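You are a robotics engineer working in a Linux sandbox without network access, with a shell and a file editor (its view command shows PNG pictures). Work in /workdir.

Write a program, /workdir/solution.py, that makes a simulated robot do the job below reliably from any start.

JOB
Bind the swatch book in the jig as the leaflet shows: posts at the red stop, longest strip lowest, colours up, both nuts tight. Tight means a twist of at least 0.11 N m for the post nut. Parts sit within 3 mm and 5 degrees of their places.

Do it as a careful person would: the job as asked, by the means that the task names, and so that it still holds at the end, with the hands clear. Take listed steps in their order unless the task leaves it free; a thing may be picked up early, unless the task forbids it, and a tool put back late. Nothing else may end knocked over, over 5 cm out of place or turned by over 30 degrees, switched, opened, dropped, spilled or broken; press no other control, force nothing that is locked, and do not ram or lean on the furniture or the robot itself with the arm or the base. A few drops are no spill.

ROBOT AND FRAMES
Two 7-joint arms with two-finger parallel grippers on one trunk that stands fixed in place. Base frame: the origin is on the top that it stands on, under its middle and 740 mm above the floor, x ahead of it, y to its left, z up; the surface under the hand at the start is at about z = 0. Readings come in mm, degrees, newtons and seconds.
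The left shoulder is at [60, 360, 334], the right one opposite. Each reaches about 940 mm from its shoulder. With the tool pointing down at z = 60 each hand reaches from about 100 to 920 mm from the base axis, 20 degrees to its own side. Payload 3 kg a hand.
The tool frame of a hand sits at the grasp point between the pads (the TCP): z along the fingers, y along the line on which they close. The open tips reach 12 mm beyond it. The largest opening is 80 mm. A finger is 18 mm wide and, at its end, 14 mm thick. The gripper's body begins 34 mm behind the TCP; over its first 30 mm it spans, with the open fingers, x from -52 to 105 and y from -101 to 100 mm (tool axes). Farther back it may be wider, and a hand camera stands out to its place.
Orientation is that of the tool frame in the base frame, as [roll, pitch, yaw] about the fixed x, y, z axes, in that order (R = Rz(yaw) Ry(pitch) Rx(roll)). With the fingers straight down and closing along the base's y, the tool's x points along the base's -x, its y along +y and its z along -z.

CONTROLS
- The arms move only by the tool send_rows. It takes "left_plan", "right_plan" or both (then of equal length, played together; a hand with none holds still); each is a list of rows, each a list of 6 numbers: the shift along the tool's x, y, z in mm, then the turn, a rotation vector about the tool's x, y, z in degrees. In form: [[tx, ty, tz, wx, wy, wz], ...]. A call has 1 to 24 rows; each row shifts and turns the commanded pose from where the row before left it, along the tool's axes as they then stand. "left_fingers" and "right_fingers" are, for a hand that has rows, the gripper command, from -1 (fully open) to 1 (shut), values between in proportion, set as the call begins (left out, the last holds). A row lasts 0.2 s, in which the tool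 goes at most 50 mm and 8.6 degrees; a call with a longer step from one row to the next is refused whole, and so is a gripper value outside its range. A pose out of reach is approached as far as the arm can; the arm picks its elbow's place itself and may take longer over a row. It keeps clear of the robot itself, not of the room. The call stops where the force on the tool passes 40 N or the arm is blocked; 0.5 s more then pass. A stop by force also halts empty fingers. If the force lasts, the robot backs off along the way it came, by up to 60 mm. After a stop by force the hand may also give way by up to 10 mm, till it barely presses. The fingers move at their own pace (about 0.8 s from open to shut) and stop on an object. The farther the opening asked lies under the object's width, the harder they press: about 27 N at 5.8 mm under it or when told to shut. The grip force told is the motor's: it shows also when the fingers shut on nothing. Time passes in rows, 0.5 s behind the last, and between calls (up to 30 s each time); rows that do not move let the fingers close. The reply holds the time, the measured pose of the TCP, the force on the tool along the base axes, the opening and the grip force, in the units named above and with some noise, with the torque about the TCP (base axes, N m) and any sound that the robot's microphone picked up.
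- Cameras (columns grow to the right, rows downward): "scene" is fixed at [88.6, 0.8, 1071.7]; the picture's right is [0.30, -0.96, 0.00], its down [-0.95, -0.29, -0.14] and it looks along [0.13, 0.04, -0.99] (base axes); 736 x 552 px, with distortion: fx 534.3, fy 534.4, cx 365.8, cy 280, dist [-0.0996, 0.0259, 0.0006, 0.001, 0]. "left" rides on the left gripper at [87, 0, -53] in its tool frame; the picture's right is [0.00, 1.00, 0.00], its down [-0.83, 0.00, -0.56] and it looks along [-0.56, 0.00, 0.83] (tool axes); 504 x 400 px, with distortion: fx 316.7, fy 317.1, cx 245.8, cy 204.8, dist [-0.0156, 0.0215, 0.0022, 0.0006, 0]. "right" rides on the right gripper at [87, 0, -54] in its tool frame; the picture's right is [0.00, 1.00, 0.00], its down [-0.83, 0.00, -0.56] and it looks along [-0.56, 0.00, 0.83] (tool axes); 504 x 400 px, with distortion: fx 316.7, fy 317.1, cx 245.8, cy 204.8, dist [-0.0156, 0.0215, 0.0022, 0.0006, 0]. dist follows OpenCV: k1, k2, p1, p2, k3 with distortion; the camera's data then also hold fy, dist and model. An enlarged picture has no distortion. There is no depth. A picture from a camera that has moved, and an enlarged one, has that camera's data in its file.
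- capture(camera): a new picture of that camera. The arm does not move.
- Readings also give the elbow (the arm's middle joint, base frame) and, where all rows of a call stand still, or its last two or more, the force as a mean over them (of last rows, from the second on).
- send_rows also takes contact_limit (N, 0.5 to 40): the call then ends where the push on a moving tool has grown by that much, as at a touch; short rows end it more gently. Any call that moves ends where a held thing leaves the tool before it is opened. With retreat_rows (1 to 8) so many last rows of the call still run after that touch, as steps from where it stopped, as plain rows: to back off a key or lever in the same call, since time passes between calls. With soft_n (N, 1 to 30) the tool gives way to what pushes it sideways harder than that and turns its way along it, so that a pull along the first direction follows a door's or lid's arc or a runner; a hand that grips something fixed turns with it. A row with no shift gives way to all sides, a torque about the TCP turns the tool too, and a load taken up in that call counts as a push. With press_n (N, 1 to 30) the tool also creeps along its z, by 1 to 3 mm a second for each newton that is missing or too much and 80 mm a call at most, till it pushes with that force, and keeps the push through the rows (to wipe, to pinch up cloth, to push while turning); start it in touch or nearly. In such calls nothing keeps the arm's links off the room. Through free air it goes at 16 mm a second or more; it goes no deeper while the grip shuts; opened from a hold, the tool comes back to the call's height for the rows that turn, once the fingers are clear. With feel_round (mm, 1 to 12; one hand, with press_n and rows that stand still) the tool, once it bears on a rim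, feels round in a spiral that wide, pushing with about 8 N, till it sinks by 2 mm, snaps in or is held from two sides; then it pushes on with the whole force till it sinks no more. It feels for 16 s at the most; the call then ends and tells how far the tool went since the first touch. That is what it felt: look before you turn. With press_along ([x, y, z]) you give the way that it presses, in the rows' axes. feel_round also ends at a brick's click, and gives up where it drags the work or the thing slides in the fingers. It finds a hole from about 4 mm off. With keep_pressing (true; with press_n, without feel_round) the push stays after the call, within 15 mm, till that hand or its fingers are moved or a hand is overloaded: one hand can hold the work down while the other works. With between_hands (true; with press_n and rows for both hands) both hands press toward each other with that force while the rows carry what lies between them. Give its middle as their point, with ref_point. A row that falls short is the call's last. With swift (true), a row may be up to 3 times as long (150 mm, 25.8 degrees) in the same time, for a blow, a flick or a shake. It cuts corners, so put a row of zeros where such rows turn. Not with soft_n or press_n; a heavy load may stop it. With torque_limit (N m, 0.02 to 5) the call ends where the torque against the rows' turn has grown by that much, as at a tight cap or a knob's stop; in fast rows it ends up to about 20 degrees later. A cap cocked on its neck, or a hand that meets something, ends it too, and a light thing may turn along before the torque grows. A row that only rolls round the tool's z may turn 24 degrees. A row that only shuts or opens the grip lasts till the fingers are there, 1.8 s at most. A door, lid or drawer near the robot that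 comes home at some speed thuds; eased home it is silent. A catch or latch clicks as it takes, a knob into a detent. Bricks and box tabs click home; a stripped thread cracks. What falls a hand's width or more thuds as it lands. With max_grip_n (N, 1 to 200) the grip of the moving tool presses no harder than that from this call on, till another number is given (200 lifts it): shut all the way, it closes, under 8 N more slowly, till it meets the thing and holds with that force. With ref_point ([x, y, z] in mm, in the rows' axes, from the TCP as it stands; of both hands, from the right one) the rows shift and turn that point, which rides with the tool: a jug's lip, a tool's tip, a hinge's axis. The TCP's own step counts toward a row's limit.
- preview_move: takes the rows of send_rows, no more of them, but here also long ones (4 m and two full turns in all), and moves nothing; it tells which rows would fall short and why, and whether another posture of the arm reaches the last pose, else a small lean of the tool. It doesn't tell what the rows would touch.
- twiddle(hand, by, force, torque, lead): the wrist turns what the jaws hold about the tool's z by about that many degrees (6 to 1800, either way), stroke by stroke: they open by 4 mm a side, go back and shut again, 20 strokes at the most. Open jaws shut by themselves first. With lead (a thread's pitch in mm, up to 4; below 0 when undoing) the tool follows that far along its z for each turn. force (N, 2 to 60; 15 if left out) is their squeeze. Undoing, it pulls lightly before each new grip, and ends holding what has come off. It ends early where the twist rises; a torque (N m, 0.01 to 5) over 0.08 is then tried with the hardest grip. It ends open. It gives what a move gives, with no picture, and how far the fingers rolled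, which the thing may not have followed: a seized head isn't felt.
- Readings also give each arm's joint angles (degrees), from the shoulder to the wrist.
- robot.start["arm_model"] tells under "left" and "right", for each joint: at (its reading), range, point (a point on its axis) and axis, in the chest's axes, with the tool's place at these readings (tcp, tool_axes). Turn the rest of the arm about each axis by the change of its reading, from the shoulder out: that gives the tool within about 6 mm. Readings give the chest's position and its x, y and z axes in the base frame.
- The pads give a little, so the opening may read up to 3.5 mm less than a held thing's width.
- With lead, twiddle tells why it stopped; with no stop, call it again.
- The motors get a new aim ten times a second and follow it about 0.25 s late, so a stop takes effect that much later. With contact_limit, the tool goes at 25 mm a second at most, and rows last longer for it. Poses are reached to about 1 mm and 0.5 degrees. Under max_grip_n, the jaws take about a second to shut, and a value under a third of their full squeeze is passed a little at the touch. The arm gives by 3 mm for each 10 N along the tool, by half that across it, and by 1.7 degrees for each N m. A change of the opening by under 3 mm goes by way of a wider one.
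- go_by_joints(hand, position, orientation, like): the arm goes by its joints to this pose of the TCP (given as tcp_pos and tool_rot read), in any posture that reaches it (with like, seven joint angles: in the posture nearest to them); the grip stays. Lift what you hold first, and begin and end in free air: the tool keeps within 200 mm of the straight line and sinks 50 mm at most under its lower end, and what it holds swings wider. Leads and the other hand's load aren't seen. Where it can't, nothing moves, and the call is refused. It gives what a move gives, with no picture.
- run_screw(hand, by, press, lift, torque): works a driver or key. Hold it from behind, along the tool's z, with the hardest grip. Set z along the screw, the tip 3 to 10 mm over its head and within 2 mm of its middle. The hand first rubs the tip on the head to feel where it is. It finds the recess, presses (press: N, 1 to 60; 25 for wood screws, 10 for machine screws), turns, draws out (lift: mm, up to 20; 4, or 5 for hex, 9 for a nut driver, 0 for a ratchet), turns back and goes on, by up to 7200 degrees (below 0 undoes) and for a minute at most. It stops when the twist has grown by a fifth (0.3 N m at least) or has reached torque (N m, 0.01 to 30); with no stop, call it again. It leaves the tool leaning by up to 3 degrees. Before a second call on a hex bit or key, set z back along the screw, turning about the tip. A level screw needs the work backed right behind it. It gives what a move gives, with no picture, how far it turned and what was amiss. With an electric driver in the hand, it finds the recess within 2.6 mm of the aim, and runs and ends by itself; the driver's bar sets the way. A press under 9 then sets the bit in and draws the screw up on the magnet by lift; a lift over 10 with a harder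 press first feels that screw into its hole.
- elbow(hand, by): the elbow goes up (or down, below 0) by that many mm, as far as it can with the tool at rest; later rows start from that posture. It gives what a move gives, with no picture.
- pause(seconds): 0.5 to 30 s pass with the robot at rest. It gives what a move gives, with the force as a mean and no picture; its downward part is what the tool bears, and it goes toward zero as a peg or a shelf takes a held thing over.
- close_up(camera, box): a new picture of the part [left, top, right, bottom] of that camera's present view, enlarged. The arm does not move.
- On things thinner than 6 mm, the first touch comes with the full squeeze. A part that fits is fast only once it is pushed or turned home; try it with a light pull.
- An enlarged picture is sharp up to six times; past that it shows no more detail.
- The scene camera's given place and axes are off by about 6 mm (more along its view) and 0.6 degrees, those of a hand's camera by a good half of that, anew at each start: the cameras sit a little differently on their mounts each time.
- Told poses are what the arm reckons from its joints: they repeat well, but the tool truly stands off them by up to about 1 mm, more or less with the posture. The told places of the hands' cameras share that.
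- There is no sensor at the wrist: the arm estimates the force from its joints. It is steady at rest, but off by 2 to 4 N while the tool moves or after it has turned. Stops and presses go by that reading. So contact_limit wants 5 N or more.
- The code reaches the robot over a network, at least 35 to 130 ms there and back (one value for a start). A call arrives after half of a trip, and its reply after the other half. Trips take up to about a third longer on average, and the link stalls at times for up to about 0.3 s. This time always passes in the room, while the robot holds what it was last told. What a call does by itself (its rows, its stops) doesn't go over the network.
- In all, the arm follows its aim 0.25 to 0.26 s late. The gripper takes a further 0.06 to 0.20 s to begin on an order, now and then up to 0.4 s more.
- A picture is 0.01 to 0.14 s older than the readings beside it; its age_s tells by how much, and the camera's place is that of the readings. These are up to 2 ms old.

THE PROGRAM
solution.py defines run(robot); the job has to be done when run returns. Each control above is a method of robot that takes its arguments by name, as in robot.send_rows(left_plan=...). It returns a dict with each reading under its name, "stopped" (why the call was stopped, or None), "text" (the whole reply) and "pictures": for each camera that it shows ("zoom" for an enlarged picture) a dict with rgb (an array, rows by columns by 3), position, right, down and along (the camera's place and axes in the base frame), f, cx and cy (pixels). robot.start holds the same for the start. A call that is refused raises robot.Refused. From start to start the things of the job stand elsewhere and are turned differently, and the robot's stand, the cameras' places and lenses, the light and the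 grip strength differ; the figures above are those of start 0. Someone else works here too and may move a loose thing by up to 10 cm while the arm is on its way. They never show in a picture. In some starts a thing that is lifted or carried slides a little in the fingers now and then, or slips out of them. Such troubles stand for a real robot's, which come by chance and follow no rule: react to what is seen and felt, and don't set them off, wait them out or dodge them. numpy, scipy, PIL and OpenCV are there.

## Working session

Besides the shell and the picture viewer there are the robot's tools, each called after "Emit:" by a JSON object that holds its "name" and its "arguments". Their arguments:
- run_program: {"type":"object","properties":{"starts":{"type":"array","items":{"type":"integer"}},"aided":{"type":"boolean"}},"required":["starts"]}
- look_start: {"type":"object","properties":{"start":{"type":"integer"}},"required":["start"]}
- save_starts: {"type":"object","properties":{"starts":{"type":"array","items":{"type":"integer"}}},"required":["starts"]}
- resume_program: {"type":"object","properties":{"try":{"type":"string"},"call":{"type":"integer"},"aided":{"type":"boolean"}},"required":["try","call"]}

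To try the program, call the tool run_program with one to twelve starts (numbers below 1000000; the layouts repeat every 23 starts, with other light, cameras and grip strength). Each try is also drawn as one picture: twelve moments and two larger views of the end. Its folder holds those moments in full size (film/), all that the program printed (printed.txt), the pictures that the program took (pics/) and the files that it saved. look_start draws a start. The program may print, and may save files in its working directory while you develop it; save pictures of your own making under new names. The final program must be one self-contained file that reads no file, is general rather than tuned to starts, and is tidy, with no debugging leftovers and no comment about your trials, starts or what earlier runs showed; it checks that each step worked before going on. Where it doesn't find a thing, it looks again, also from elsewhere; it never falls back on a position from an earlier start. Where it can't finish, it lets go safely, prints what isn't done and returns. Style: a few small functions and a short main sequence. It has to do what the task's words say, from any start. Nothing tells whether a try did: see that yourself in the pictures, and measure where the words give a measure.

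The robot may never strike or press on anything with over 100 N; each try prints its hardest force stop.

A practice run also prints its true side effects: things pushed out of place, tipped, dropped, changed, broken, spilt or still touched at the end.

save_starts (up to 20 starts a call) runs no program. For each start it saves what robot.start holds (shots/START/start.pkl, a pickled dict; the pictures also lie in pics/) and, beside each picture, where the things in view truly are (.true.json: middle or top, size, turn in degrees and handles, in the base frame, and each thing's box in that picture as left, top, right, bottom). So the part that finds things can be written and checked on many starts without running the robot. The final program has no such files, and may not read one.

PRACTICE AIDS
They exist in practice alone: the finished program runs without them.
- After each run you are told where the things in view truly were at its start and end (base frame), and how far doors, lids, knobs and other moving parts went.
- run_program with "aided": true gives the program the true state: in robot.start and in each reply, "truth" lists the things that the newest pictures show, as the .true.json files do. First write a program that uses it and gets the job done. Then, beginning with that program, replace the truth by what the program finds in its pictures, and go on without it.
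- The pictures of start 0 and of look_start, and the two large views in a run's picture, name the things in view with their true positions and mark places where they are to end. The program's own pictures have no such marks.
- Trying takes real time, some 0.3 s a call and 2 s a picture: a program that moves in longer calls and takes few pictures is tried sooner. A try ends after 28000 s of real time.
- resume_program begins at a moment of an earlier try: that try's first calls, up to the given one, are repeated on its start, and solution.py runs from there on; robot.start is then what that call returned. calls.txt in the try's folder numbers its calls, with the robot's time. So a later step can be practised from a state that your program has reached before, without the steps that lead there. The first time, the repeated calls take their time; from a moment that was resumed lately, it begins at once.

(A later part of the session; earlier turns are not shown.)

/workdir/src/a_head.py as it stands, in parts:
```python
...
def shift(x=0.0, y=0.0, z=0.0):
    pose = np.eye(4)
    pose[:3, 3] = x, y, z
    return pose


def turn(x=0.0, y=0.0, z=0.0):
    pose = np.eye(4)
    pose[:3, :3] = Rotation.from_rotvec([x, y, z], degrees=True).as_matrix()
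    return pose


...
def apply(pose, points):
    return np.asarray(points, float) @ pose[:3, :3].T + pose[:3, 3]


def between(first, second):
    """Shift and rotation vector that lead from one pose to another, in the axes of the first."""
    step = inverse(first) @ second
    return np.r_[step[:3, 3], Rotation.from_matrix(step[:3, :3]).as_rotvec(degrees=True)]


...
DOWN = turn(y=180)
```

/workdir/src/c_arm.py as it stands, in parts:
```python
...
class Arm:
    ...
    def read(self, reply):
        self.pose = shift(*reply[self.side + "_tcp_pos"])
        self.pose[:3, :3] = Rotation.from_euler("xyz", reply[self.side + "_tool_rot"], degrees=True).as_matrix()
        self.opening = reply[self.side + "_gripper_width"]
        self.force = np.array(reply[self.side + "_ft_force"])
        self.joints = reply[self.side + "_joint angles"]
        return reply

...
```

```bash
cd /workdir && cat src/c_arm.py && cat dev/x1.py && cat dev/hooks.py && cat dev/ov.py
```

```text
# ---------------------------------------------------------------- an arm

class Arm:
    """One arm with its gripper and camera. aim is the commanded pose, pose the measured one."""

    def __init__(self, robot, side):
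        self.robot, self.side, self.sign = robot, side, 1 if side == "left" else -1
        self.shoulder = np.add(robot.start["arm_model"][side]["point"][0], robot.start["chest position"])
        self.read(robot.start)
        self.aim = self.pose
        self.lens = robot.start["pictures"][side]
        camera = shift(*self.lens["position"])
        camera[:3, :3] = Rotation.from_matrix(
            np.c_[self.lens["right"], self.lens["down"], self.lens["along"]]).as_matrix()
        self.mount, self.balance = inverse(self.pose) @ camera, np.ones(3)

    def read(self, reply):
        self.pose = shift(*reply[self.side + "_tcp_pos"])
        self.pose[:3, :3] = Rotation.from_euler("xyz", reply[self.side + "_tool_rot"], degrees=True).as_matrix()
        self.opening = reply[self.side + "_gripper_width"]
        self.force = np.array(reply[self.side + "_ft_force"])
        self.joints = reply[self.side + "_joint angles"]
        return reply

    def look(self, around=None):
        """A picture from the hand's camera, enlarged round some points if they are given."""
        size = np.array(self.lens["rgb"].shape[1::-1])
        low, high = np.zeros(2), size
        if around is not None:
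            local = apply(inverse(self.pose @ self.mount), around)
            pixels = local[:, :2] / np.maximum(local[:, 2:], 1) * self.lens["f"] + (self.lens["cx"], self.lens["cy"])
            low, high = np.clip(pixels.min(0), 0, size - 90), np.clip(pixels.max(0), 0, size)
            high = np.maximum(high, low + 90)
        reply = self.robot.close_up(camera=self.side, box=[int(value) for value in (*low, *high)])
        return View(reply["pictures"]["zoom"], self.pose @ self.mount, self.balance,
                    finger_blocks(self.pose, self.opening))

    def wrist(self, tool):
        """For the elbow-up posture at a tool pose: shoulder-to-wrist distance and last joint angle."""
        x, y, z = apply(inverse(tool), self.shoulder)
        return np.hypot(np.hypot(x, y) - 88, z + 207), wrap(self.sign * np.degrees(np.arctan2(y, x)), -45)

    def rows(self, poses, pace):
        rows, here = [], self.aim
        for pose in poses:
            way = between(here, pose)
            count = int(max(np.linalg.norm(way[:3]) / pace, np.linalg.norm(way[3:]) / 8)) + 1
            rows += [[*way[:3] @ turn(*way[3:] * k / count)[:3, :3] / count, *way[3:] / count]
                     for k in range(count)]
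            here = pose
        return np.array(rows).tolist()

    def move(self, *poses, pace=40.0, opening=None, **options):
        """Goes straight through the poses at pace mm a row; False if the call was stopped."""
        rows = self.rows(poses, pace)
        if opening is not None:
            options[self.side + "_fingers"] = float(1 - opening / 40)
        for first in range(0, len(rows), 24):
            reply = self.read(self.robot.send_rows(**{self.side + "_plan": rows[first:first + 24]}, **options))
            if reply["stopped"]:
                self.aim = self.pose
                return False
        strayed = np.abs(between(self.pose, poses[-1])).max() > 4
        self.aim = self.pose if strayed or "press_n" in options or "soft_n" in options else poses[-1]
        return True

    def fingers(self, opening, **options):
        self.move(self.aim, opening=opening, **options)

    def can_follow(self, poses):
        return "short" not in self.robot.preview_move(**{self.side + "_plan": [
            between(a, b).tolist() for a, b in zip([self.aim] + poses, poses)]})["text"]

    def route(self, target, height):
        """Poses up, round the arm's own base and down, turning the way that the last joint allows."""
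        ends = [self.aim.copy(), target.copy()]
        for end in ends:
            end[2, 3] = max(end[2, 3], height)
        spokes = [complex(*(end[:2, 3] - self.shoulder[:2])) for end in ends]
        last_joint = wrap(self.wrist(ends[0])[1], self.joints[6]), self.wrist(ends[1])[1]
        swing = self.sign * (last_joint[1] - last_joint[0]) + np.degrees(np.diff(np.angle(spokes))[0])
        swing = wrap(heading(ends[1]) - heading(ends[0]), swing)
        lean = between(turn(z=swing) @ ends[0], ends[1])[3:]
        poses = []
        for share in np.linspace(0, 1, 2 + int(max(abs(swing) / 40, abs(spokes[1] - spokes[0]) / 78))):
            point = (1 - share) * ends[0][:3, 3] + share * ends[1][:3, 3]
            spoke = point[:2] - self.shoulder[:2]
            least = np.interp(share, (0, 1), np.minimum(np.abs(spokes), 310))
            point[:2] = self.shoulder[:2] + spoke * max(1, least / np.linalg.norm(spoke))
            pose = turn(z=share * swing) @ ends[0] @ turn(*share * lean)
            pose[:3, 3] = point
            poses.append(pose)
        return poses + [target]

    def repose(self, target):
        """Goes to a pose in free air by the joints, in the elbow-up posture."""
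        x, y = target[:2, 3] - self.shoulder[:2]
        like = [-self.sign * np.degrees(np.arctan2(y, x)), 0, 0, 135, 0, 45, self.wrist(target)[1]]
        angles = Rotation.from_matrix(target[:3, :3]).as_euler("xyz", degrees=True)
        try:
            reply = self.read(self.robot.go_by_joints(hand=self.side, position=target[:3, 3].tolist(),
                                                      orientation=angles.tolist(), like=np.array(like).tolist()))
        except self.robot.Refused:
            return False
        self.aim = self.pose if reply["stopped"] else target
        return not reply["stopped"]

    def travel(self, target, height, **options):
        return self.move(*self.route(target, height), **options)

    def settle(self, target, within=0.3):
        """Comes down on a pose, again and again till the joints' friction leaves it close enough.

        Gives the small shift that the command needs for the tool to stand there.
        """
        bias = np.eye(4)
        self.move(target)
        for _ in range(6):
            error = between(self.pose, target)
            if np.hypot(*error[:2]) < within and abs(error[5]) < 0.8 * within and abs(error[2]) < 2 * within:
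                break
            bias = bias @ shift(*0.7 * error[:3]) @ turn(*0.7 * error[3:])
            self.move(target @ bias @ shift(z=-3), target @ bias)
        return bias


def tool_at(x,y,z,yaw=0,lean=0): return shift(x,y,z)@turn(z=yaw)@DOWN@turn(y=lean)
def calibrate(arm):
    view=arm.look()
    arm.balance=white_balance({'rgb':view.rgb})
    gs=[arm.pose@shift(*(arm.mount[:3,:3]@p)) for p in grid((-6,-3,0,3,6),(-6,-3,0,3,6),(-4,0,4))]
    fit=best_fit(View({'rgb':view.rgb.astype(np.uint8),'f':view.focal,'cx':view.centre[0],'cy':view.centre[1]},view.camera,np.ones(3)),fingers_outline(arm.opening),gs,(4,4,4,.3,.3,.3),2)
    arm.mount=inverse(fit.pose)@view.camera
def run(robot):
    L,R=Arm(robot,'left'),Arm(robot,'right')
    R.move(shift(z=100)@R.aim);R.repose(tool_at(350,-600,380,-40))
    L.move(shift(z=100)@L.aim);L.repose(tool_at(340,200,400,0,27))
    calibrate(L);v=L.look()
    P={p:find_plate(v,p) for p in PLATES};jig=find_jig(v).pose
    L.travel(jig@shift(10,0,130)@turn(z=180)@DOWN,130)
    jig=fit_outline(L.look(),jig_outline,jig,(3,3,1,.1,.1,2),4).pose
    book=jig@shift(z=19)
    for k,p in enumerate([PLATES[i] for i in (0,2,3,8)]):
        dbg('=====',p)
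        pose=P[p].pose
        rel=shift(46,0,29)@turn(z=90)@DOWN if k==0 else shift(p.length/2-min(60,p.length/2),0,8.5)@turn(z=180)@DOWN
        L.travel(level(pose)@shift(15,0,120)@turn(z=90 if k==0 else 180)@DOWN,110,opening=80)
        pose=fit_outline(L.look(),plate_outline(p),pose,(8,8,6,10,6,6),8).pose
        L.move(pose@rel@shift(z=-30),opening=68 if k==0 else 56)
        pose=fit_outline(L.look(),plate_outline(p),pose,(3,3,3,3,3,3),3).pose
        if tilt(pose)<1.5:pose=level(pose)
        b=L.settle(pose@rel@shift(z=-6))
        L.move(pose@rel@b,pace=1.5,contact_limit=8)
        L.fingers(0)
        L.move(shift(z=25)@L.aim,pace=10)
        held=inverse(L.pose)@fit_outline(L.look(),plate_outline(p),L.pose@inverse(rel),(3,3,3,3,3,3),4).pose
        dbg('held',between(inverse(rel),held))
        seat=book@shift(z=3*k)
        top=book@shift(z=3.4+1.5 if k==0 else 34+3+1.5)
        L.travel(top@shift(z=15)@inverse(held),90)
        held=inverse(L.pose)@fit_outline(L.look(),plate_outline(p),L.pose@held,(3,3,3,3,3,3),4).pose
        b=L.settle(top@inverse(held))
        L.move(seat@shift(z=0 if k==0 else 1)@inverse(held)@b,pace=1.5,contact_limit=10)
        dbg('seat',between(seat,L.pose@held))
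        L.fingers(L.opening+10)
        L.move(shift(z=45)@L.aim,pace=15)
        v=L.look()
        fit_outline(v,plate_outline(p),seat,(3,3,3,3,3,3),3)
        fit_outline(v,posts_outline(3*k),book,(1,1,.3,.1,.1,1),2)
        L.look(apply(book,grid((10,82),(-10,10),(0,34))))

# ---- practice-only logging
import pickle as _pk, sys as _sys, time as _time
np.set_printoptions(precision=2, suppress=True, linewidth=220)
_LOG = open('log.txt', 'w'); _N = [0]; _T = [0]
def dbg(*a):
    print(f'[{_N[0]} {_T[0]:.0f}s]', *a, file=_LOG, flush=True)
def PV(T): return None if T is None else np.r_[T[:3, 3], heading(T), tilt(T)]
class _Spy:
    def __init__(s, r): s._r = r; s.start = r.start; s.Refused = r.Refused
    def __getattr__(s, n):
        def f(**k):
            _N[0] += 1
            fr = _sys._getframe(1); who = []
            while fr and len(who) < 4: who.append(fr.f_code.co_name); fr = fr.f_back
            try: r = getattr(s._r, n)(**k)
            except s._r.Refused as e:
                dbg('  REFUSED', n, e); raise
            _T[0] = r.get('t', _T[0])
            h = k.get('hand') or ('left' if 'left_plan' in k else 'right')
            if n == 'preview_move': dbg('  preview', h, r['text'][:230])
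            elif n in ('close_up', 'capture'): s.truth = r.get('truth')
            else:
                extra = [l for l in r['text'].split('\n') if not l.startswith(('t:', 'left_', 'right_', 'chest', 'left joints', 'right joints'))]
                dbg('  ', '<'.join(w for w in who if w not in ('move', '_run', 'run')), h[0], r[h + '_tcp_pos'], r[h + '_tool_rot'], 'F', r[h + '_ft_force'], 'w', r[h + '_gripper_width'], 'q', [round(q) for q in r[h + '_joint angles']], {a: b for a, b in k.items() if not a.endswith(('plan', 'fingers')) and a not in ('hand', 'position', 'orientation', 'like')} or '', extra or '')
            return r
        return f
_vi = View.__init__
def _vinit(self, picture, camera, balance, fingers=()):
    _vi(self, picture, camera, balance, fingers); self.n = _N[0]
    _pk.dump((picture, camera, balance, fingers), open(f'v{_N[0]:03d}.pkl', 'wb'))
View.__init__ = _vinit
_fo = fit_outline; _bf = best_fit; _deep = [0]; _FITS = open('fits.pkl', 'wb')
def _note(view, outline, fit, guess):
    if fit.pose is None: return
    who = _sys._getframe(2).f_code.co_name
    dbg('  FIT', who, 'view', view.n, PV(fit.pose), 'q %.2f' % fit.quality, 'moved', between(guess, fit.pose) if guess is not None else '')
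    _pk.dump((view.n, who, fit.quality, fit.pose, guess, np.vstack([view.project(apply(fit.pose, e[:, :3])) for e, _ in outline(apply(inverse(fit.pose), view.camera[:3, 3]))])), _FITS); _FITS.flush()
def fit_outline(view, outline, guess, *a):
    fit = _fo(view, outline, guess, *a)
    if not _deep[0]: _note(view, outline, fit, guess)
    return fit
def best_fit(view, outline, guesses, *a):
    guesses = list(guesses)
    _deep[0] += 1; fit = _bf(view, outline, guesses, *a); _deep[0] -= 1
    _note(view, outline, fit, guesses[0] if guesses else None); return fit
_run = run
def run(robot):
    t = _time.process_time()
    try: _run(_Spy(robot))
    finally: dbg('cpu', _time.process_time() - t)
# usage: ov.py rundir cols scale view...
import sys,pickle,cv2,numpy as np
sys.path.insert(0,'/workdir');from mont import mont
d=sys.argv[1];F=[]
with open(d+'/fits.pkl','rb') as f:
    while True:
        try:F.append(pickle.load(f))
        except EOFError:break
s=float(sys.argv[3]);ims=[]
for n in map(int,sys.argv[4:]):
    p=pickle.load(open(f'{d}/v{n:03d}.pkl','rb'))[0]
    im=cv2.resize(p['rgb'],None,fx=s,fy=s,interpolation=cv2.INTER_CUBIC if s>1 else cv2.INTER_AREA)
    for k,who,q,_,_,uv in F:
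        if k==n:
            for u in np.clip(uv,-2000,2000):cv2.circle(im,tuple(np.round(((u+.5)*s-.5)*16).astype(int).tolist()),8,(0,255,255) if q>.58 else (255,0,255),-1,cv2.LINE_AA,4)
    cv2.putText(im,str(n),(5,18),0,.6,(255,255,0),2);ims.append(im)
mont(ims,'/tmp/a.png',int(sys.argv[2]))
```

```bash
cd /workdir && ls runs/007_start5 runs/007_start5/* | head -100; cut -c1-260 runs/007_start5/log.txt | head -70
```

```text
runs/007_start5/calls.txt
runs/007_start5/film.png
runs/007_start5/fits.pkl
runs/007_start5/log.txt
runs/007_start5/printed.txt
runs/007_start5/solution.py
runs/007_start5/v005.pkl
runs/007_start5/v006.pkl
runs/007_start5/v008.pkl
runs/007_start5/v010.pkl
runs/007_start5/v012.pkl
runs/007_start5/v023.pkl
runs/007_start5/v025.pkl
runs/007_start5/v036.pkl
runs/007_start5/v037.pkl
runs/007_start5/v040.pkl
runs/007_start5/v042.pkl
runs/007_start5/v047.pkl
runs/007_start5/v049.pkl
runs/007_start5/v055.pkl
runs/007_start5/v056.pkl
runs/007_start5/v058.pkl
runs/007_start5/v060.pkl
runs/007_start5/v067.pkl
runs/007_start5/v069.pkl
runs/007_start5/v080.pkl
runs/007_start5/v081.pkl
runs/007_start5/v083.pkl
runs/007_start5/v085.pkl
runs/007_start5/v096.pkl
runs/007_start5/v098.pkl
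runs/007_start5/v106.pkl
runs/007_start5/v107.pkl

runs/007_start5:
calls.txt
film
film.png
fits.pkl
log.txt
pics
printed.txt
solution.py
v005.pkl
v006.pkl
v008.pkl
v010.pkl
v012.pkl
v023.pkl
v025.pkl
v036.pkl
v037.pkl
v040.pkl
v042.pkl
v047.pkl
v049.pkl
v055.pkl
v056.pkl
v058.pkl
v060.pkl
v067.pkl
v069.pkl
v080.pkl
v081.pkl
v083.pkl
v085.pkl
v096.pkl
v098.pkl
v106.pkl
v107.pkl

runs/007_start5/film:
00_0s.png
01_13s.png
02_26s.png
03_31s.png
04_42s.png
05_52s.png
06_65s.png
07_76s.png
08_88s.png
09_98s.png
10_109s.png
11_120s.png

runs/007_start5/pics:
000_left.json
000_left.png
000_right.json
000_right.png
000_scene.json
000_scene.png
006_zoom.json
006_zoom.png
007_zoom.json
007_zoom.png
010_zoom.json
010_zoom.png
012_zoom.json
012_zoom.png
[1 1s]    <module> r [530.3, -226.9, 397.8] [-180.0, 0.1, 179.9] F [2.2, 1.0, 0.6] w 79.9 q [10, -13, 5, 123, 1, 70, 15]  
[2 4s]    repose<<module> r [349.9, -600.0, 380.0] [179.8, -0.1, 140.0] F [2.9, 1.0, 1.8] w 79.9 q [-38, -32, -1, 143, 0, 69, 1]  
[3 5s]    <module> l [566.0, 352.0, 368.4] [-180.0, 0.0, 180.0] F [1.1, 1.0, -0.6] w 79.9 q [2, -9, -1, 123, 0, 66, 1]  
[4 7s]    repose<<module> l [340.0, 199.8, 399.8] [-179.9, -27.0, 179.8] F [2.6, 1.9, -1.1] w 79.9 q [49, -28, -22, 133, 4, 97, 31]  
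[5 7s]   FIT calibrate view 5 [338.6  199.16 405.35  -0.14  27.01] q 0.88 moved [-3.45  5.34 -4.37 -0.08  0.01 -0.05]
[6 7s]   FIT find_plate view 6 [415.64 212.02   6.08 120.32   1.08] q 0.80 moved [ 1.43 -1.57 -3.92 -1.05 -0.26  0.33]
[6 7s]   FIT find_plate view 6 [ 387.79  369.37    6.92 -179.76    3.11] q 1.00 moved [   0.29    1.87   -3.08   -1.7    -4.57 -179.72]
[6 7s]   FIT find_plate view 6 [271.92 223.99  12.76 179.82   0.72] q 1.00 moved [ -0.58  -1.01   2.76  -0.28   1.09 179.82]
[6 7s]   FIT find_plate view 6 [272.25 299.32  12.84 179.82   1.77] q 0.99 moved [ -0.25  -0.68   2.84   0.28   2.76 179.8 ]
[6 7s]   FIT find_plate view 6 [271.9  148.87  13.86 179.75   1.16] q 1.00 moved [ -0.6    1.37   3.86   0.17  -1.81 179.74]
[6 7s]   FIT find_plate view 6 [ 156.12  -80.15    7.45 -174.09    1.71] q 1.00 moved [ -1.65  -2.49  -2.55  -2.61  -0.62 179.88]
[6 7s]   FIT find_jig view 6 [271.07  -0.81  -0.09  89.81   0.02] q 0.95 moved [-0.81  1.43 -0.09  0.   -0.02 -0.19]
[7 13s]    travel l [270.6, 9.2, 129.6] [-180.0, 0.0, 89.8] F [-2.1, 5.9, 4.3] w 79.9 q [70, 0, -11, 155, 0, 25, -31]  
[8 13s]   FIT run view 8 [269.63  -0.61   0.02  89.57   0.  ] q 0.90 moved [ 0.2   1.44  0.11 -0.    0.02 -0.24]
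[8 13s] ===== Plate(name='back cover', paint='black', length=176)
[9 16s]    travel l [407.8, 225.3, 126.1] [179.8, -0.1, 30.0] F [-1.2, 3.9, 5.4] w 79.9 q [53, -5, -34, 161, -7, 23, -124]  
[10 16s]   FIT run view 10 [413.82 213.66   3.88 120.07   0.87] q 0.90 moved [ 2.32  0.78 -2.2   1.87 -0.02 -0.26]
[11 17s]    <module> l [392.0, 253.7, 62.8] [-179.6, 0.8, 30.0] F [-0.5, 5.8, 6.0] w 68.0 q [56, 9, -31, 163, 26, 12, -152]  
[12 17s]   FIT run view 12 [413.54 213.73   3.27 120.24   0.86] q 0.84 moved [ 0.19  0.2  -0.62  0.03  0.21  0.17]
[13 18s]    settle l [390.3, 253.9, 37.8] [179.8, 0.0, 30.0] F [-0.6, 5.0, 4.8] w 68.0 q [45, 15, -17, 160, 42, 7, -163]  
[14 19s]    settle l [390.8, 253.8, 38.4] [-179.9, -0.1, 30.4] F [-1.8, 5.2, 5.2] w 68.0 q [46, 15, -18, 161, 41, 7, -162]  
[15 20s]    settle l [390.2, 252.8, 37.8] [-179.9, -0.1, 30.4] F [-1.1, 6.6, 4.5] w 68.0 q [46, 15, -18, 161, 41, 7, -162]  
[16 21s]    settle l [390.3, 253.0, 38.4] [-179.9, -0.1, 30.4] F [-0.2, 4.6, 5.2] w 68.0 q [46, 15, -18, 161, 40, 7, -161]  
[17 22s]    settle l [390.1, 253.9, 38.8] [-179.9, -0.1, 30.4] F [-2.0, 5.2, 4.1] w 68.0 q [46, 15, -18, 161, 40, 7, -161]  
[18 23s]    settle l [390.8, 253.2, 38.3] [179.9, 0.2, 30.0] F [-1.3, 5.4, 4.0] w 68.0 q [45, 15, -17, 160, 41, 7, -162]  
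[19 24s]    settle l [390.5, 254.1, 38.2] [179.9, 0.2, 30.0] F [-0.3, 4.9, 4.9] w 68.0 q [45, 15, -17, 161, 41, 7, -162]  
[20 26s]    <module> l [390.0, 253.9, 32.4] [179.9, 0.2, 30.0] F [-2.3, 0.4, 0.7] w 68.0 q [42, 16, -14, 160, 43, 6, -164] {'contact_limit': 8} 
[21 27s]    fingers l [390.0, 253.9, 32.6] [179.9, 0.2, 29.9] F [-2.0, 1.4, 1.0] w 56.4 q [42, 16, -14, 160, 43, 6, -164]  
[22 28s]    <module> l [390.3, 253.3, 56.7] [179.9, 0.3, 29.9] F [-0.8, 0.6, -0.5] w 56.4 q [54, 11, -28, 162, 33, 10, -156]  
[23 28s]   FIT run view 23 [413.54 213.47  28.23 119.96   0.17] q 0.94 moved [-0.06 -0.44  0.45 -0.33 -0.27  0.06]
[23 28s] held [-0.06 -0.44  0.45 -0.33 -0.27  0.06]
[24 31s]    travel l [269.7, 45.5, 66.8] [179.4, 0.4, -0.5] F [-0.9, 0.8, 0.2] w 56.4 q [83, 10, -22, 159, 21, 12, -140]  
[25 31s]   FIT run view 25 [270.14  -0.75  38.86  89.67   0.55] q 0.89 moved [ 0.11 -0.6   0.13  0.34  0.03  0.11]
[26 32s]    settle l [268.7, 45.6, 51.4] [179.7, -0.1, -0.5] F [-0.3, 2.3, -0.1] w 56.4 q [81, 14, -18, 158, 26, 10, -143]  
[27 33s]    settle l [268.7, 45.7, 52.3] [179.7, -0.1, -0.6] F [-1.4, 0.2, 0.5] w 56.4 q [81, 13, -18, 158, 25, 10, -143]  
[28 34s]    settle l [269.3, 45.2, 51.9] [179.7, -0.1, -0.6] F [-0.9, 1.3, -0.1] w 56.4 q [80, 14, -18, 158, 25, 10, -143]  
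[29 35s]    settle l [269.2, 45.2, 52.4] [179.7, -0.1, -0.6] F [-1.8, 0.6, 0.9] w 56.4 q [80, 13, -18, 158, 25, 10, -142]  
[30 36s]    settle l [269.4, 45.4, 51.9] [179.7, -0.1, -0.6] F [-2.3, 0.4, -1.0] w 56.4 q [80, 13, -18, 158, 25, 10, -142]  
[31 36s]    settle l [269.2, 46.2, 52.4] [-179.8, 0.1, -0.5] F [-1.1, 1.8, 0.0] w 56.4 q [81, 13, -19, 158, 24, 11, -142]  
[32 38s]    settle l [269.6, 45.1, 51.8] [179.5, 0.4, -1.0] F [-0.7, 0.8, -0.9] w 56.4 q [79, 13, -17, 158, 26, 10, -144]  
[33 39s]    <module> l [269.0, 44.7, 49.4] [178.7, 0.4, -1.1] F [-1.4, -0.9, 5.0] w 56.4 q [77, 14, -14, 158, 28, 9, -146] {'contact_limit': 10} 
[33 39s] seat [-1.3   0.67  3.01  0.42  1.06 -0.49]
[34 40s]    fingers l [268.7, 44.9, 47.1] [179.6, 0.2, -0.8] F [-1.7, -1.0, 0.8] w 66.4 q [78, 14, -16, 157, 27, 9, -144]  
[35 42s]    <module> l [269.2, 45.1, 92.2] [179.6, 0.1, -0.8] F [-0.9, -0.1, -2.3] w 66.4 q [86, 4, -28, 160, 8, 16, -130]  
[36 42s]   FIT run view 36 [267.94  -1.86  21.38  89.18   1.5 ] q 0.88 moved [-1.27  1.68  2.36  1.33  0.68 -0.38]
[36 42s]   FIT run view 36 [269.23  -1.47  19.03  90.41   0.  ] q 0.72 moved [-0.87  0.39  0.01  0.   -0.    0.84]
[37 42s] ===== Plate(name='blue strip', paint='blue', length=154)
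[38 47s]    travel l [369.8, 343.0, 125.1] [-179.8, 0.2, 165.9] F [-0.3, -6.0, -3.0] w 79.4 q [28, -15, -31, 172, -20, 22, 2]  
[39 48s]    travel l [373.0, 369.4, 126.7] [179.9, 0.0, -179.6] F [0.9, -8.1, -4.0] w 79.4 q [23, -15, -30, 171, -20, 23, 12]  
[40 48s]   FIT run view 40 [386.87 371.98   2.68 179.63   0.55] q 1.00 moved [ 0.83 -2.83 -4.12 -2.46  1.39 -0.6 ]
[41 50s]    <module> l [370.8, 372.2, 41.5] [-179.6, 0.2, 179.9] F [-0.3, -5.1, -1.1] w 55.6 q [20, 11, -10, 166, 45, 3, -35]  
[42 50s]   FIT run view 42 [386.6  372.04   2.83 179.75   0.34] q 0.98 moved [ 0.28 -0.05  0.15 -0.33  0.    0.12]
[43 51s]    settle l [369.8, 372.0, 17.2] [179.8, 0.1, 179.7] F [1.0, -5.2, -1.9] w 55.6 q [8, 18, 4, 163, 56, -2, -46]  
[44 52s]    <module> l [370.0, 371.5, 12.4] [179.9, 0.1, 179.8] F [1.3, 0.7, -0.8] w 55.6 q [6, 20, 6, 162, 60, -2, -49] {'contact_limit': 8} ["stopped in row 4 (left hand): the force on the tool changed by as much as was asked; the commanded pose now lies on 
[45 54s]    fingers l [370.0, 371.5, 12.4] [179.9, 0.1, 179.8] F [1.9, -0.1, -0.8] w 49.1 q [6, 20, 6, 162, 61, -2, -49]  
[46 55s]    <module> l [370.5, 371.7, 37.1] [179.9, 0.0, 179.8] F [1.4, 0.3, -2.0] w 49.1 q [21, 13, -10, 166, 48, 3, -38]  
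[47 55s]   FIT run view 47 [386.97 371.79  27.65 179.84   0.53] q 0.94 moved [ 0.53 -0.13 -0.95  0.56  0.27  0.05]
[47 55s] held [ 0.53 -0.13 -0.95  0.56  0.27  0.05]
[48 60s]    travel l [269.0, 16.5, 83.1] [179.5, 0.0, 89.3] F [0.7, 4.2, 1.9] w 49.1 q [76, 8, -15, 156, 6, 16, -36]  
[49 60s]   FIT run view 49 [269.     0.2   73.65  89.29   0.25] q 0.90 moved [ 0.18  0.02 -0.   -0.3  -0.21 -0.06]
[50 61s]    settle l [268.6, 16.2, 67.1] [179.7, 0.0, 89.3] F [-0.9, 3.4, 1.0] w 49.1 q [78, 12, -16, 155, 13, 14, -41]  
[51 62s]    settle l [269.5, 15.8, 67.3] [179.7, -0.1, 89.8] F [-0.4, 4.4, 1.9] w 49.1 q [78, 12, -16, 155, 13, 14, -40]  
[52 63s]    <module> l [269.6, 15.7, 66.8] [179.7, 0.0, 89.8] F [-0.5, 0.4, -0.3] w 49.1 q [78, 12, -16, 155, 13, 14, -40] {'contact_limit': 10} ["stopped in row 3 (left hand): the force on the tool changed by as much as was asked; the commanded pose now lies 
[52 63s] seat [ 0.   -0.08 35.32 -0.04  0.05  0.22]
[53 64s]    fingers l [269.9, 15.7, 66.8] [179.7, -0.1, 89.8] F [0.5, 0.0, -0.8] w 59.1 q [78, 12, -16, 155, 13, 14, -40]  
[54 65s]    <module> l [269.8, 15.8, 111.5] [179.6, 0.0, 89.8] F [0.4, -1.6, -2.8] w 59.1 q [80, 3, -21, 156, 2, 21, -33]  
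[55 65s]   FIT run view 55 [270.06  -1.16  21.21  90.39   1.29] q 0.23 moved [-0.55 -0.44 -0.81 -0.36  1.23  0.82]
[55 65s]   FIT run view 55 [269.62  -1.48  19.04  89.75   0.  ] q 0.23 moved [-0.88  0.    0.02 -0.   -0.01  0.18]
[56 65s] ===== Plate(name='teal strip', paint='teal', length=143)
[57 70s]    travel l [260.2, 194.6, 129.2] [-179.9, 0.0, 166.6] F [0.6, -4.7, -2.9] w 79.9 q [-16, -80, 87, 174, 86, 81, -24]  ['left hand out of reach, approached as far as the arm can: row 12 (row 12: joint 4 at its end (1 is at the shoulder); short by 13.0 
```

View /workdir/start0/pics/000_scene.png

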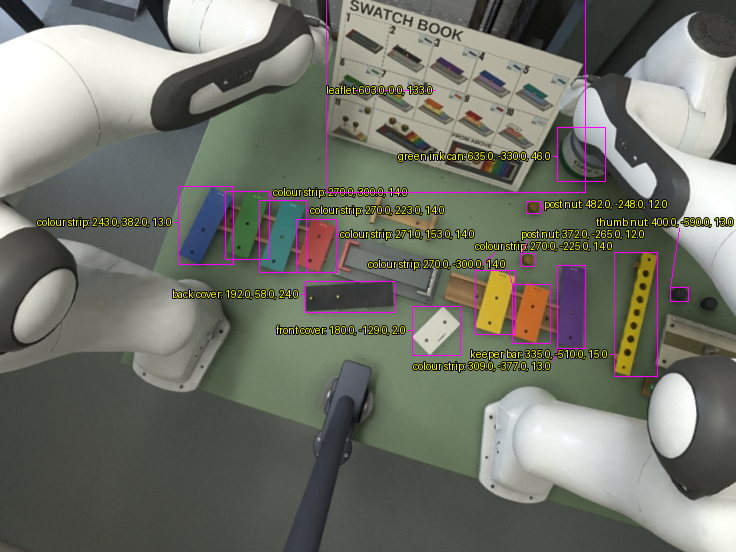

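View /workdir/runs/007_start5/film.png

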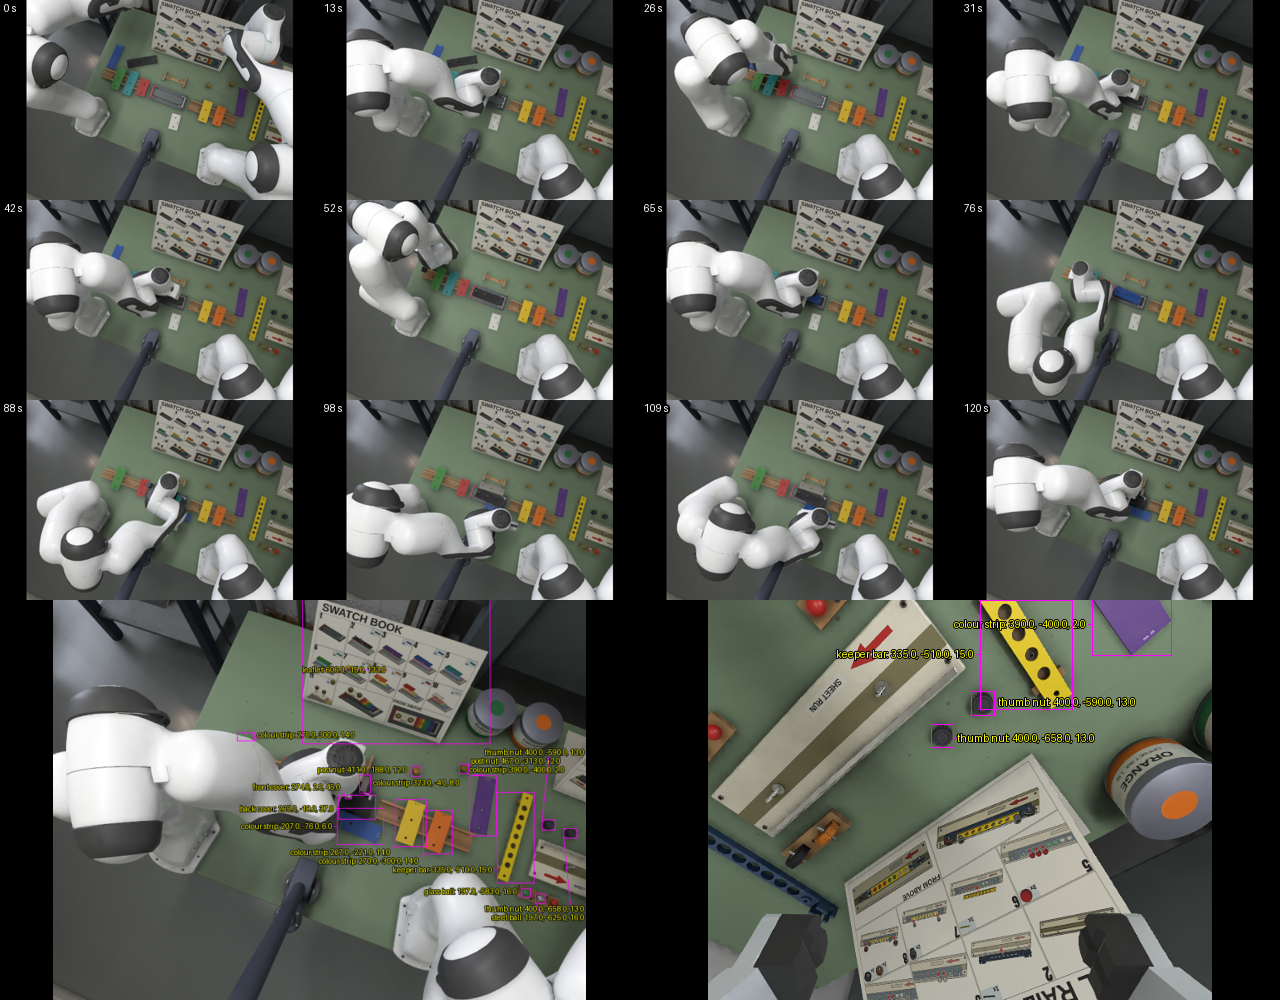

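```bash
cd /workdir && sed -n 70,200p runs/007_start5/log.txt | grep -v "settle" | cut -c1-330; python dev/ov.py runs/007_start5 3 1 25 36 37 49 55 106
```

```text
[57 70s]    travel l [260.2, 194.6, 129.2] [-179.9, 0.0, 166.6] F [0.6, -4.7, -2.9] w 79.9 q [-16, -80, 87, 174, 86, 81, -24]  ['left hand out of reach, approached as far as the arm can: row 12 (row 12: joint 4 at its end (1 is at the shoulder); short by 13.0 mm and 6.0 degrees)']
[58 70s]   FIT run view 58 [270.61 224.62  15.09 179.76   0.36] q 1.00 moved [ 1.31 -0.6   2.35 -0.39 -0.37 -0.06]
[59 71s]    <module> l [261.0, 197.3, 118.4] [179.7, -0.2, 168.4] F [0.6, -4.6, -2.5] w 55.9 q [-17, -85, 91, 174, 90, 85, -22]  ['left hand out of reach, approached as far as the arm can: row 1 (row 1: joint 4 at its end (1 is at the shoulder); short by 16.0 mm and 3.0 degrees)']
[60 71s]   FIT run view 60 [271.01 224.54  15.25 179.66   0.1 ] q 1.00 moved [-0.4   0.08  0.16 -0.27  0.1  -0.1 ]
[64 76s]    <module> l [259.5, 224.4, 24.5] [-180.0, -0.1, 179.6] F [0.4, 3.0, 2.0] w 55.9 q [-35, -61, 113, 170, 108, 58, -25] {'contact_limit': 8} 
[65 77s]    fingers l [259.5, 224.4, 24.5] [179.9, -0.1, 179.7] F [-1.3, 1.6, 3.9] w 49.1 q [-35, -61, 113, 170, 108, 58, -25]  
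[66 78s]    <module> l [259.4, 224.8, 48.7] [179.9, -0.2, 179.7] F [0.9, 2.7, -2.2] w 49.1 q [-30, -59, 106, 173, 101, 58, -22]  
[67 78s]   FIT run view 67 [270.37 224.88  39.34 179.7    0.49] q 0.97 moved [ 0.49 -0.12 -0.83  0.59  0.21  0.  ]
[67 78s] held [ 0.49 -0.12 -0.83  0.59  0.21  0.  ]
[68 79s]    travel l [259.5, 224.9, 64.4] [179.9, -0.2, 179.7] F [1.6, 1.4, -2.3] w 49.1 q [-30, -48, 99, 174, 93, 48, -21]  ['left hand out of reach, approached as far as the arm can: row 1 (row 1: joint 4 at its end (1 is at the shoulder); short by 5.0 mm and 0.0 degrees)']
[69 79s]   FIT run view 69 [270.52 224.99  54.99 179.71   0.53] q 0.94 moved [-0.05 -0.01 -0.04  0.04  0.01  0.  ]
[77 90s]    <module> l [269.4, 9.7, 66.8] [179.5, -0.1, 89.4] F [-1.0, 0.5, 0.4] w 49.1 q [-38, -46, 110, 147, 75, 43, -81] {'contact_limit': 10} ["stopped in row 4 (left hand): the force on the tool changed by as much as was asked; the commanded pose now lies on the row's line, as far along as the tool got"]
[77 90s] seat [-0.74  0.13 32.39  0.13  0.12 -0.17]
[78 90s]    fingers l [269.4, 9.8, 66.7] [179.5, -0.1, 89.4] F [0.3, -0.6, -0.6] w 59.1 q [-38, -46, 110, 147, 75, 43, -81]  
[79 92s]    <module> l [268.8, 10.2, 110.8] [179.5, -0.1, 89.4] F [0.7, 0.6, -2.0] w 59.1 q [-30, -44, 99, 149, 68, 47, -77]  
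[80 92s]   FIT run view 80 [271.06  -0.54  27.01  90.01   2.86] q 0.32 moved [ 0.07 -1.43  1.99  1.46 -2.46  0.41]
[80 92s]   FIT run view 80 [269.43  -0.97  19.03  89.68   0.  ] q 0.08 moved [-0.37  0.19  0.01 -0.   -0.    0.11]
[81 92s] ===== Plate(name='front cover', paint='white', length=88)
[82 98s]    travel l [141.2, -81.4, 126.8] [179.8, 0.3, -174.0] F [2.6, -3.1, -3.4] w 79.9 q [-29, -18, 113, 146, 32, 32, 63]  
[83 98s]   FIT run view 83 [ 153.86  -83.04    3.42 -175.12    0.12] q 0.87 moved [ 2.67  2.67 -3.94  0.29 -1.64 -1.03]
[84 99s]    <module> l [154.1, -82.9, 41.2] [179.8, 0.2, -175.0] F [0.3, -4.6, -3.0] w 55.9 q [-50, -31, 137, 140, 54, 26, 45]  
[85 99s]   FIT run view 85 [ 153.9   -82.91    3.74 -174.94    0.21] q 0.85 moved [-0.06 -0.12  0.31  0.07  0.19  0.19]
[93 107s]    <module> l [153.7, -82.6, 12.3] [-179.9, -0.2, -175.0] F [-0.3, -0.5, 0.4] w 55.9 q [-56, -35, 143, 138, 60, 24, 40] {'contact_limit': 8} 
[94 108s]    fingers l [153.9, -82.5, 12.4] [-180.0, -0.2, -175.0] F [0.1, -0.4, -0.1] w 48.9 q [-56, -35, 143, 138, 60, 24, 40]  
[95 109s]    <module> l [153.6, -82.2, 37.5] [-180.0, -0.2, -175.0] F [1.3, -0.2, -1.9] w 48.9 q [-52, -31, 138, 140, 55, 25, 44]  
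[96 109s]   FIT run view 96 [ 153.63  -82.15   27.84 -175.08    0.68] q 0.92 moved [-0.07 -0.05 -1.16 -0.68  0.26 -0.08]
[96 109s] held [-0.07 -0.05 -1.16 -0.68  0.26 -0.08]
[97 113s]    travel l [269.0, 0.4, 81.9] [-179.4, -0.1, 89.8] F [-1.8, 2.9, 3.3] w 48.9 q [-73, -14, 138, 151, 29, 21, -52]  
[98 113s]   FIT run view 98 [268.96   0.43  72.31  89.6    0.77] q 0.81 moved [ 0.08 -0.01  0.07  0.66  0.34 -0.12]
[103 118s]    <module> l [269.7, -0.4, 67.2] [179.7, -0.5, 89.8] F [-1.1, -1.6, -0.4] w 48.9 q [-76, -17, 143, 150, 32, 19, -53] {'contact_limit': 10} ["stopped in row 3 (left hand): the force on the tool changed by as much as was asked; the commanded pose now lies on the row's line, as far along as the tool got"]
[103 118s] seat [ 0.3  -0.18 29.59 -0.31  0.09  0.02]
[104 119s]    fingers l [269.7, -0.4, 67.1] [179.7, -0.5, 89.8] F [-2.1, -1.9, -1.5] w 58.9 q [-76, -17, 143, 150, 32, 19, -53]  
[105 120s]    <module> l [269.4, -0.3, 111.5] [179.7, -0.5, 89.8] F [-2.2, -1.8, -3.0] w 58.9 q [-65, -8, 128, 153, 14, 23, -40]  
[106 120s]   FIT run view 106 [271.32   0.3   28.35  92.06   0.75] q 0.20 moved [ 0.91 -1.69  0.33  0.57 -0.49  2.49]
[106 120s]   FIT run view 106 [268.78  -0.31  19.02  89.56   0.01] q 0.10 moved [ 0.29  0.85 -0.   -0.    0.   -0.01]
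[107 120s] cpu 4.679089402
```

View /tmp/a.png

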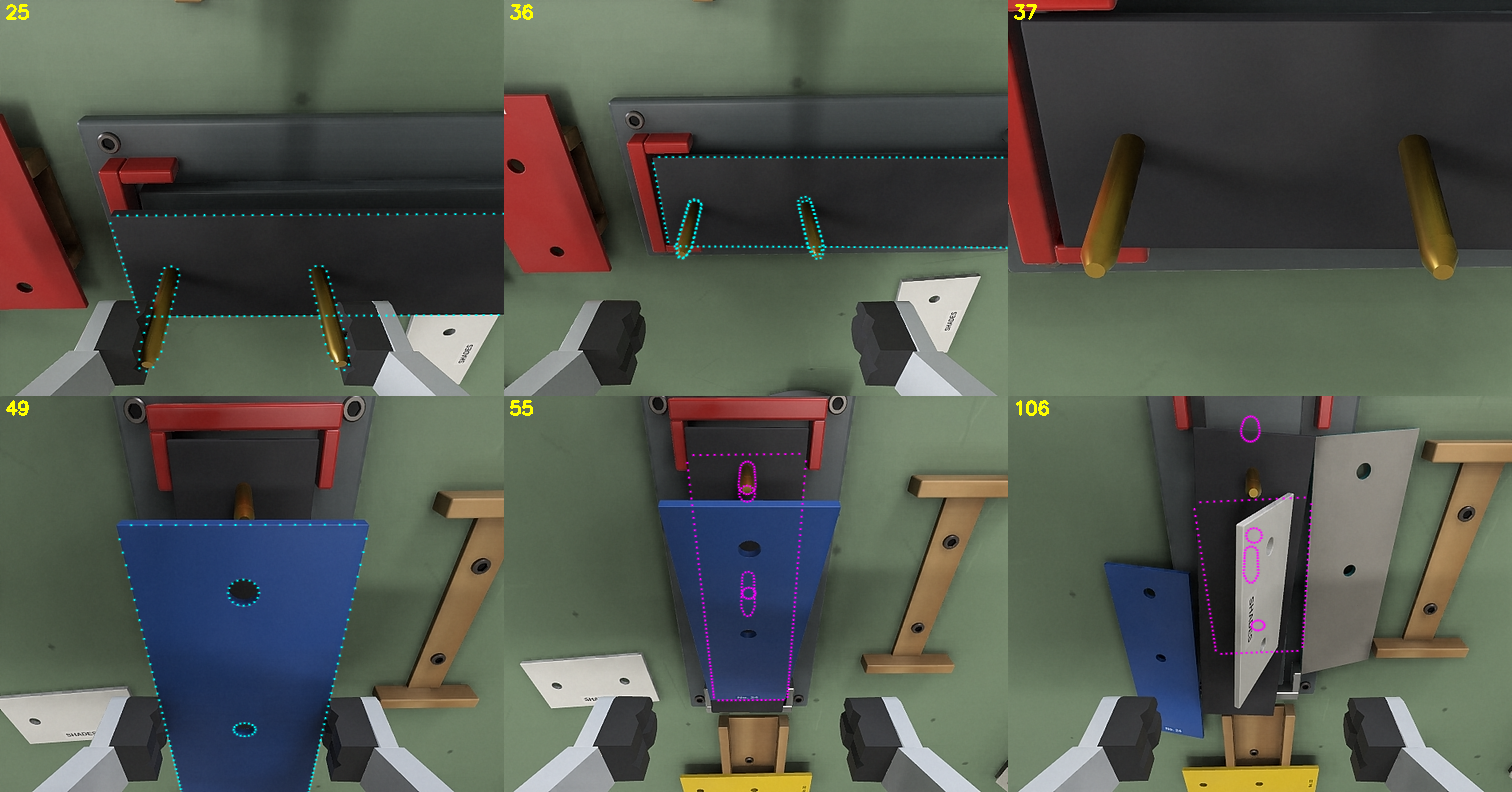

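```bash
cd /workdir && cat > dev/kin.py <<'EOF'
import pickle,numpy as np,sys
exec(open('/workdir/src/a_head.py').read())
from scipy.optimize import least_squares
np.set_printoptions(precision=1,suppress=True,linewidth=200)
S=pickle.load(open('/workdir/shots/0/start.pkl','rb'))
def model(side):
    m=S['arm_model'][side];c=np.array(S['chest position'])
    return dict(at=np.array(m['at']),rng=np.array(m['range']),p=np.array(m['point'])+c,a=np.array(m['axis']),tcp=np.array(m['tcp'])+c,R=np.array(m['tool_axes']).T)
M={s:model(s) for s in('left','right')}
def fk(side,q,full=False):
    m=M[side];T=np.eye(4);P=[];A=[]
    for i in range(7):
        P.append(apply(T,m['p'][i]));A.append(T[:3,:3]@m['a'][i])
        T=T@shift(*m['p'][i])@turn(*(m['a'][i]/np.linalg.norm(m['a'][i])*(q[i]-m['at'][i])))@shift(*-m['p'][i])
    E=shift(*m['tcp']);E[:3,:3]=Rotation.from_matrix(m['R']).as_matrix()
    return (T@E,np.array(P),np.array(A)) if full else T@E
def jac(side,q):
    T,P,A=fk(side,q,True)
    return T,P,np.r_[(np.radians(np.cross(A,T[:3,3]-P))@T[:3,:3]).T,(A@T[:3,:3]).T]
def solve(side,q,goal,n=30):
    q=np.array(q,float)
    for _ in range(n):
        T,P,J=jac(side,q);e=between(T,goal)
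        if abs(e).max()<1e-3:break
        d=np.linalg.pinv(J)@e;q+=d*min(1,15/abs(d).max())
    return q
def manifold(side,q,goal,step=12,n=90):
    q=solve(side,q,goal,100);last=None;out=[]
    for k in range(n):
        T,P,J=jac(side,q);v=np.linalg.svd(J)[2][-1]
        if (last is None and v[4]<0) or (last is not None and v@last<0):v=-v
        last=v;out.append((q.copy(),P));q=solve(side,q+step*v,goal)
    return out
def tool_at(x,y,z,yaw=0,lean=0): return shift(x,y,z)@turn(z=yaw)@DOWN@turn(y=lean)
if __name__=='__main__':
    m=M['left'];print(m['at'],m['rng'].T,m['p'],m['a'],sep='\n');print(M['right']['rng'].T,M['right']['a'])
    print(fk('left',[-35,-61,113,170,108,58,-25])[:3,3])
    for goal in [tool_at(270,316,70,90)]:
        for q,P in manifold('left',[12,0,0,170,0,20,100],goal,20,36):print(q,'elbow',P[3],'wrist',P[5])
EOF
python dev/kin.py
```

```text
[  4.6 -13.3   5.5 141.    1.6  52.3   8.9]
[[-164.  -99. -164.    6. -164.  -33. -209.]
 [ 164.   99.  164.  174.  164.  179.  119.]]
[[ 60.  359.8 334.1]
 [ 60.  359.8 334.1]
 [-12.7 365.6 641.6]
 [ 66.4 351.4 660.6]
 [415.9 294.2 490.8]
 [415.9 294.2 490.8]
 [502.7 280.6 383.7]]
[[ 0.   0.  -1. ]
 [ 0.1  1.   0. ]
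 [ 0.2 -0.  -1. ]
 [ 0.2  1.   0. ]
 [-0.8  0.1  0.6]
 [ 0.2  1.  -0. ]
 [ 0.   0.   1. ]]
[[-164.  -99. -164.    6. -164.  -33. -209.]
 [ 164.   99.  164.  174.  164.  179.  119.]] [[ 0.   0.   1. ]
 [-0.1  1.   0. ]
 [-0.  -0.   1. ]
 [-0.2  1.  -0. ]
 [ 0.7  0.1 -0.7]
 [-0.2  1.  -0. ]
 [ 0.  -0.  -1. ]]
[259.4 218.8  24.4]
[ 11.8  -8.5   0.1 187.1   0.4   1.4 101.5] elbow [ 94.1 352.5 658.9] wrist [183.8 333.5 277. ]
[ 15.6  -8.3   3.2 186.8  17.1   1.6  91.7] elbow [ 93.6 345.5 658.7] wrist [182.1 318.6 277. ]
[ 16.2  -7.6   8.8 185.7  32.8   2.1  82.1] elbow [ 94.  336.7 658.2] wrist [182.9 303.9 277. ]
[ 11.1  -7.   18.3 184.5  45.1   3.1  74.2] elbow [ 93.7 326.7 657.3] wrist [185.4 292.  277. ]
[  1.3  -6.8  31.  183.3  54.    4.3  68.2] elbow [ 92.  316.6 656.3] wrist [188.3 283.3 277. ]
[-10.3  -7.2  44.7 182.3  60.8   5.8  63.5] elbow [ 88.8 306.  655. ] wrist [191.3 276.7 277. ]
[-22.3  -8.4  58.6 181.4  66.9   7.8  59.3] elbow [ 83.3 293.2 653.1] wrist [194.4 271.  277. ]
[-33.6 -11.4  72.  180.3  73.5  11.3  54.9] elbow [ 72.2 273.6 649. ] wrist [198.  265.4 277. ]
[-41.3 -17.9  82.7 179.3  80.6  18.   50.9] elbow [ 48.5 240.7 638.1] wrist [201.8 260.5 277. ]
[-43.8 -28.6  89.3 178.8  87.1  28.6  48.7] elbow [  8.6 196.1 612.1] wrist [203.9 257.9 277. ]
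[-43.2 -41.6  93.8 178.8  92.4  41.6  48.7] elbow [-39.8 153.2 566.6] wrist [204.  257.9 277. ]
[-41.2 -55.   97.7 179.1  97.1  54.9  49.9] elbow [-85.8 123.6 506.3] wrist [202.7 259.3 277. ]
[-38.3 -68.2 101.9 179.6 101.7  68.1  52.1] elbow [-125.1  110.6  436. ] wrist [200.6 261.9 277. ]
[-34.6 -80.8 106.7 180.4 106.7  80.9  55.1] elbow [-155.2  115.5  361.1] wrist [197.9 265.6 277. ]
[-29.9 -92.6 112.7 181.3 112.6  93.1  59. ] elbow [-174.6  137.2  287.9] wrist [194.7 270.6 277. ]
[ -24.1 -102.9  120.1  182.4  119.6  104.1   63.8] elbow [-183.7  172.7  222.9] wrist [191.1 277.1 277. ]
[ -17.3 -111.1  129.3  183.6  128.1  113.4   69.6] elbow [-184.5  216.5  171.5] wrist [187.5 285.4 277. ]
[ -10.1 -116.8  139.7  184.8  138.   120.5   76.3] elbow [-180.2  262.7  135.2] wrist [184.6 295.1 277. ]
[  -3.1 -120.3  151.1  185.9  149.2  125.4   83.4] elbow [-173.8  307.1  112.1] wrist [182.6 305.9 277. ]
[   3.3 -122.1  162.8  186.7  161.4  128.5   90.8] elbow [-166.7  348.6   99.2] wrist [182.  317.2 277. ]
[   9.2 -122.9  174.6  187.1  174.1  129.9   98.4] elbow [-159.3  387.6   93.5] wrist [183.  328.7 277. ]
[  14.9 -122.8  186.5  187.1  187.1  129.8  105.9] elbow [-151.3  425.6   93.8] wrist [185.4 340.1 277. ]
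[  20.8 -122.   198.3  186.6  199.8  128.3  113.5] elbow [-142.4  464.5  100. ] wrist [189.3 351.  277. ]
[  27.3 -120.1  210.   185.8  211.9  125.   120.9] elbow [-132.2  505.6  113.9] wrist [194.5 361.1 277. ]
[  34.4 -116.4  221.3  184.7  223.   119.9  128. ] elbow [-120.1  549.1  138.1] wrist [200.6 370.1 277. ]
[  41.6 -110.4  231.7  183.5  232.8  112.6  134.5] elbow [-105.2  593.   175.8] wrist [207.3 377.7 277. ]
[  48.2 -102.   240.6  182.3  241.1  103.1  140.3] elbow [-86.6 632.  228.6] wrist [213.7 383.6 277. ]
[ 53.9 -91.6 248.  181.2 248.   92.  145. ] elbow [-63.7 659.5 294.4] wrist [219.5 388.  277. ]
[ 58.5 -79.7 253.8 180.3 253.7  79.8 148.8] elbow [-37.  669.9 368. ] wrist [224.4 391.2 277. ]
[ 62.2 -67.  258.5 179.6 258.7  66.9 151.7] elbow [ -7.3 660.5 442.6] wrist [228.3 393.4 277. ]
[ 65.  -53.8 262.6 179.1 263.3  53.7 153.8] elbow [ 23.6 631.2 512.2] wrist [231.1 394.9 277. ]
[ 66.9 -40.4 266.5 178.8 268.   40.4 155. ] elbow [ 53.8 584.1 571.5] wrist [232.8 395.7 277. ]
[ 67.3 -27.3 271.2 178.8 273.5  27.4 154.7] elbow [ 80.7 524.1 615.7] wrist [232.4 395.5 277. ]
[ 64.1 -16.7 278.5 179.5 280.3  16.8 152.2] elbow [ 98.8 466.8 640.3] wrist [229.  393.8 277. ]
[ 56.  -10.9 289.4 180.4 287.2  10.8 148.2] elbow [106.1 430.8 649.6] wrist [223.6 390.7 277. ]
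[ 44.7  -8.2 302.8 181.4 293.6   7.6 143.9] elbow [108.  409.9 653.3] wrist [218.2 387.1 277. ]
```

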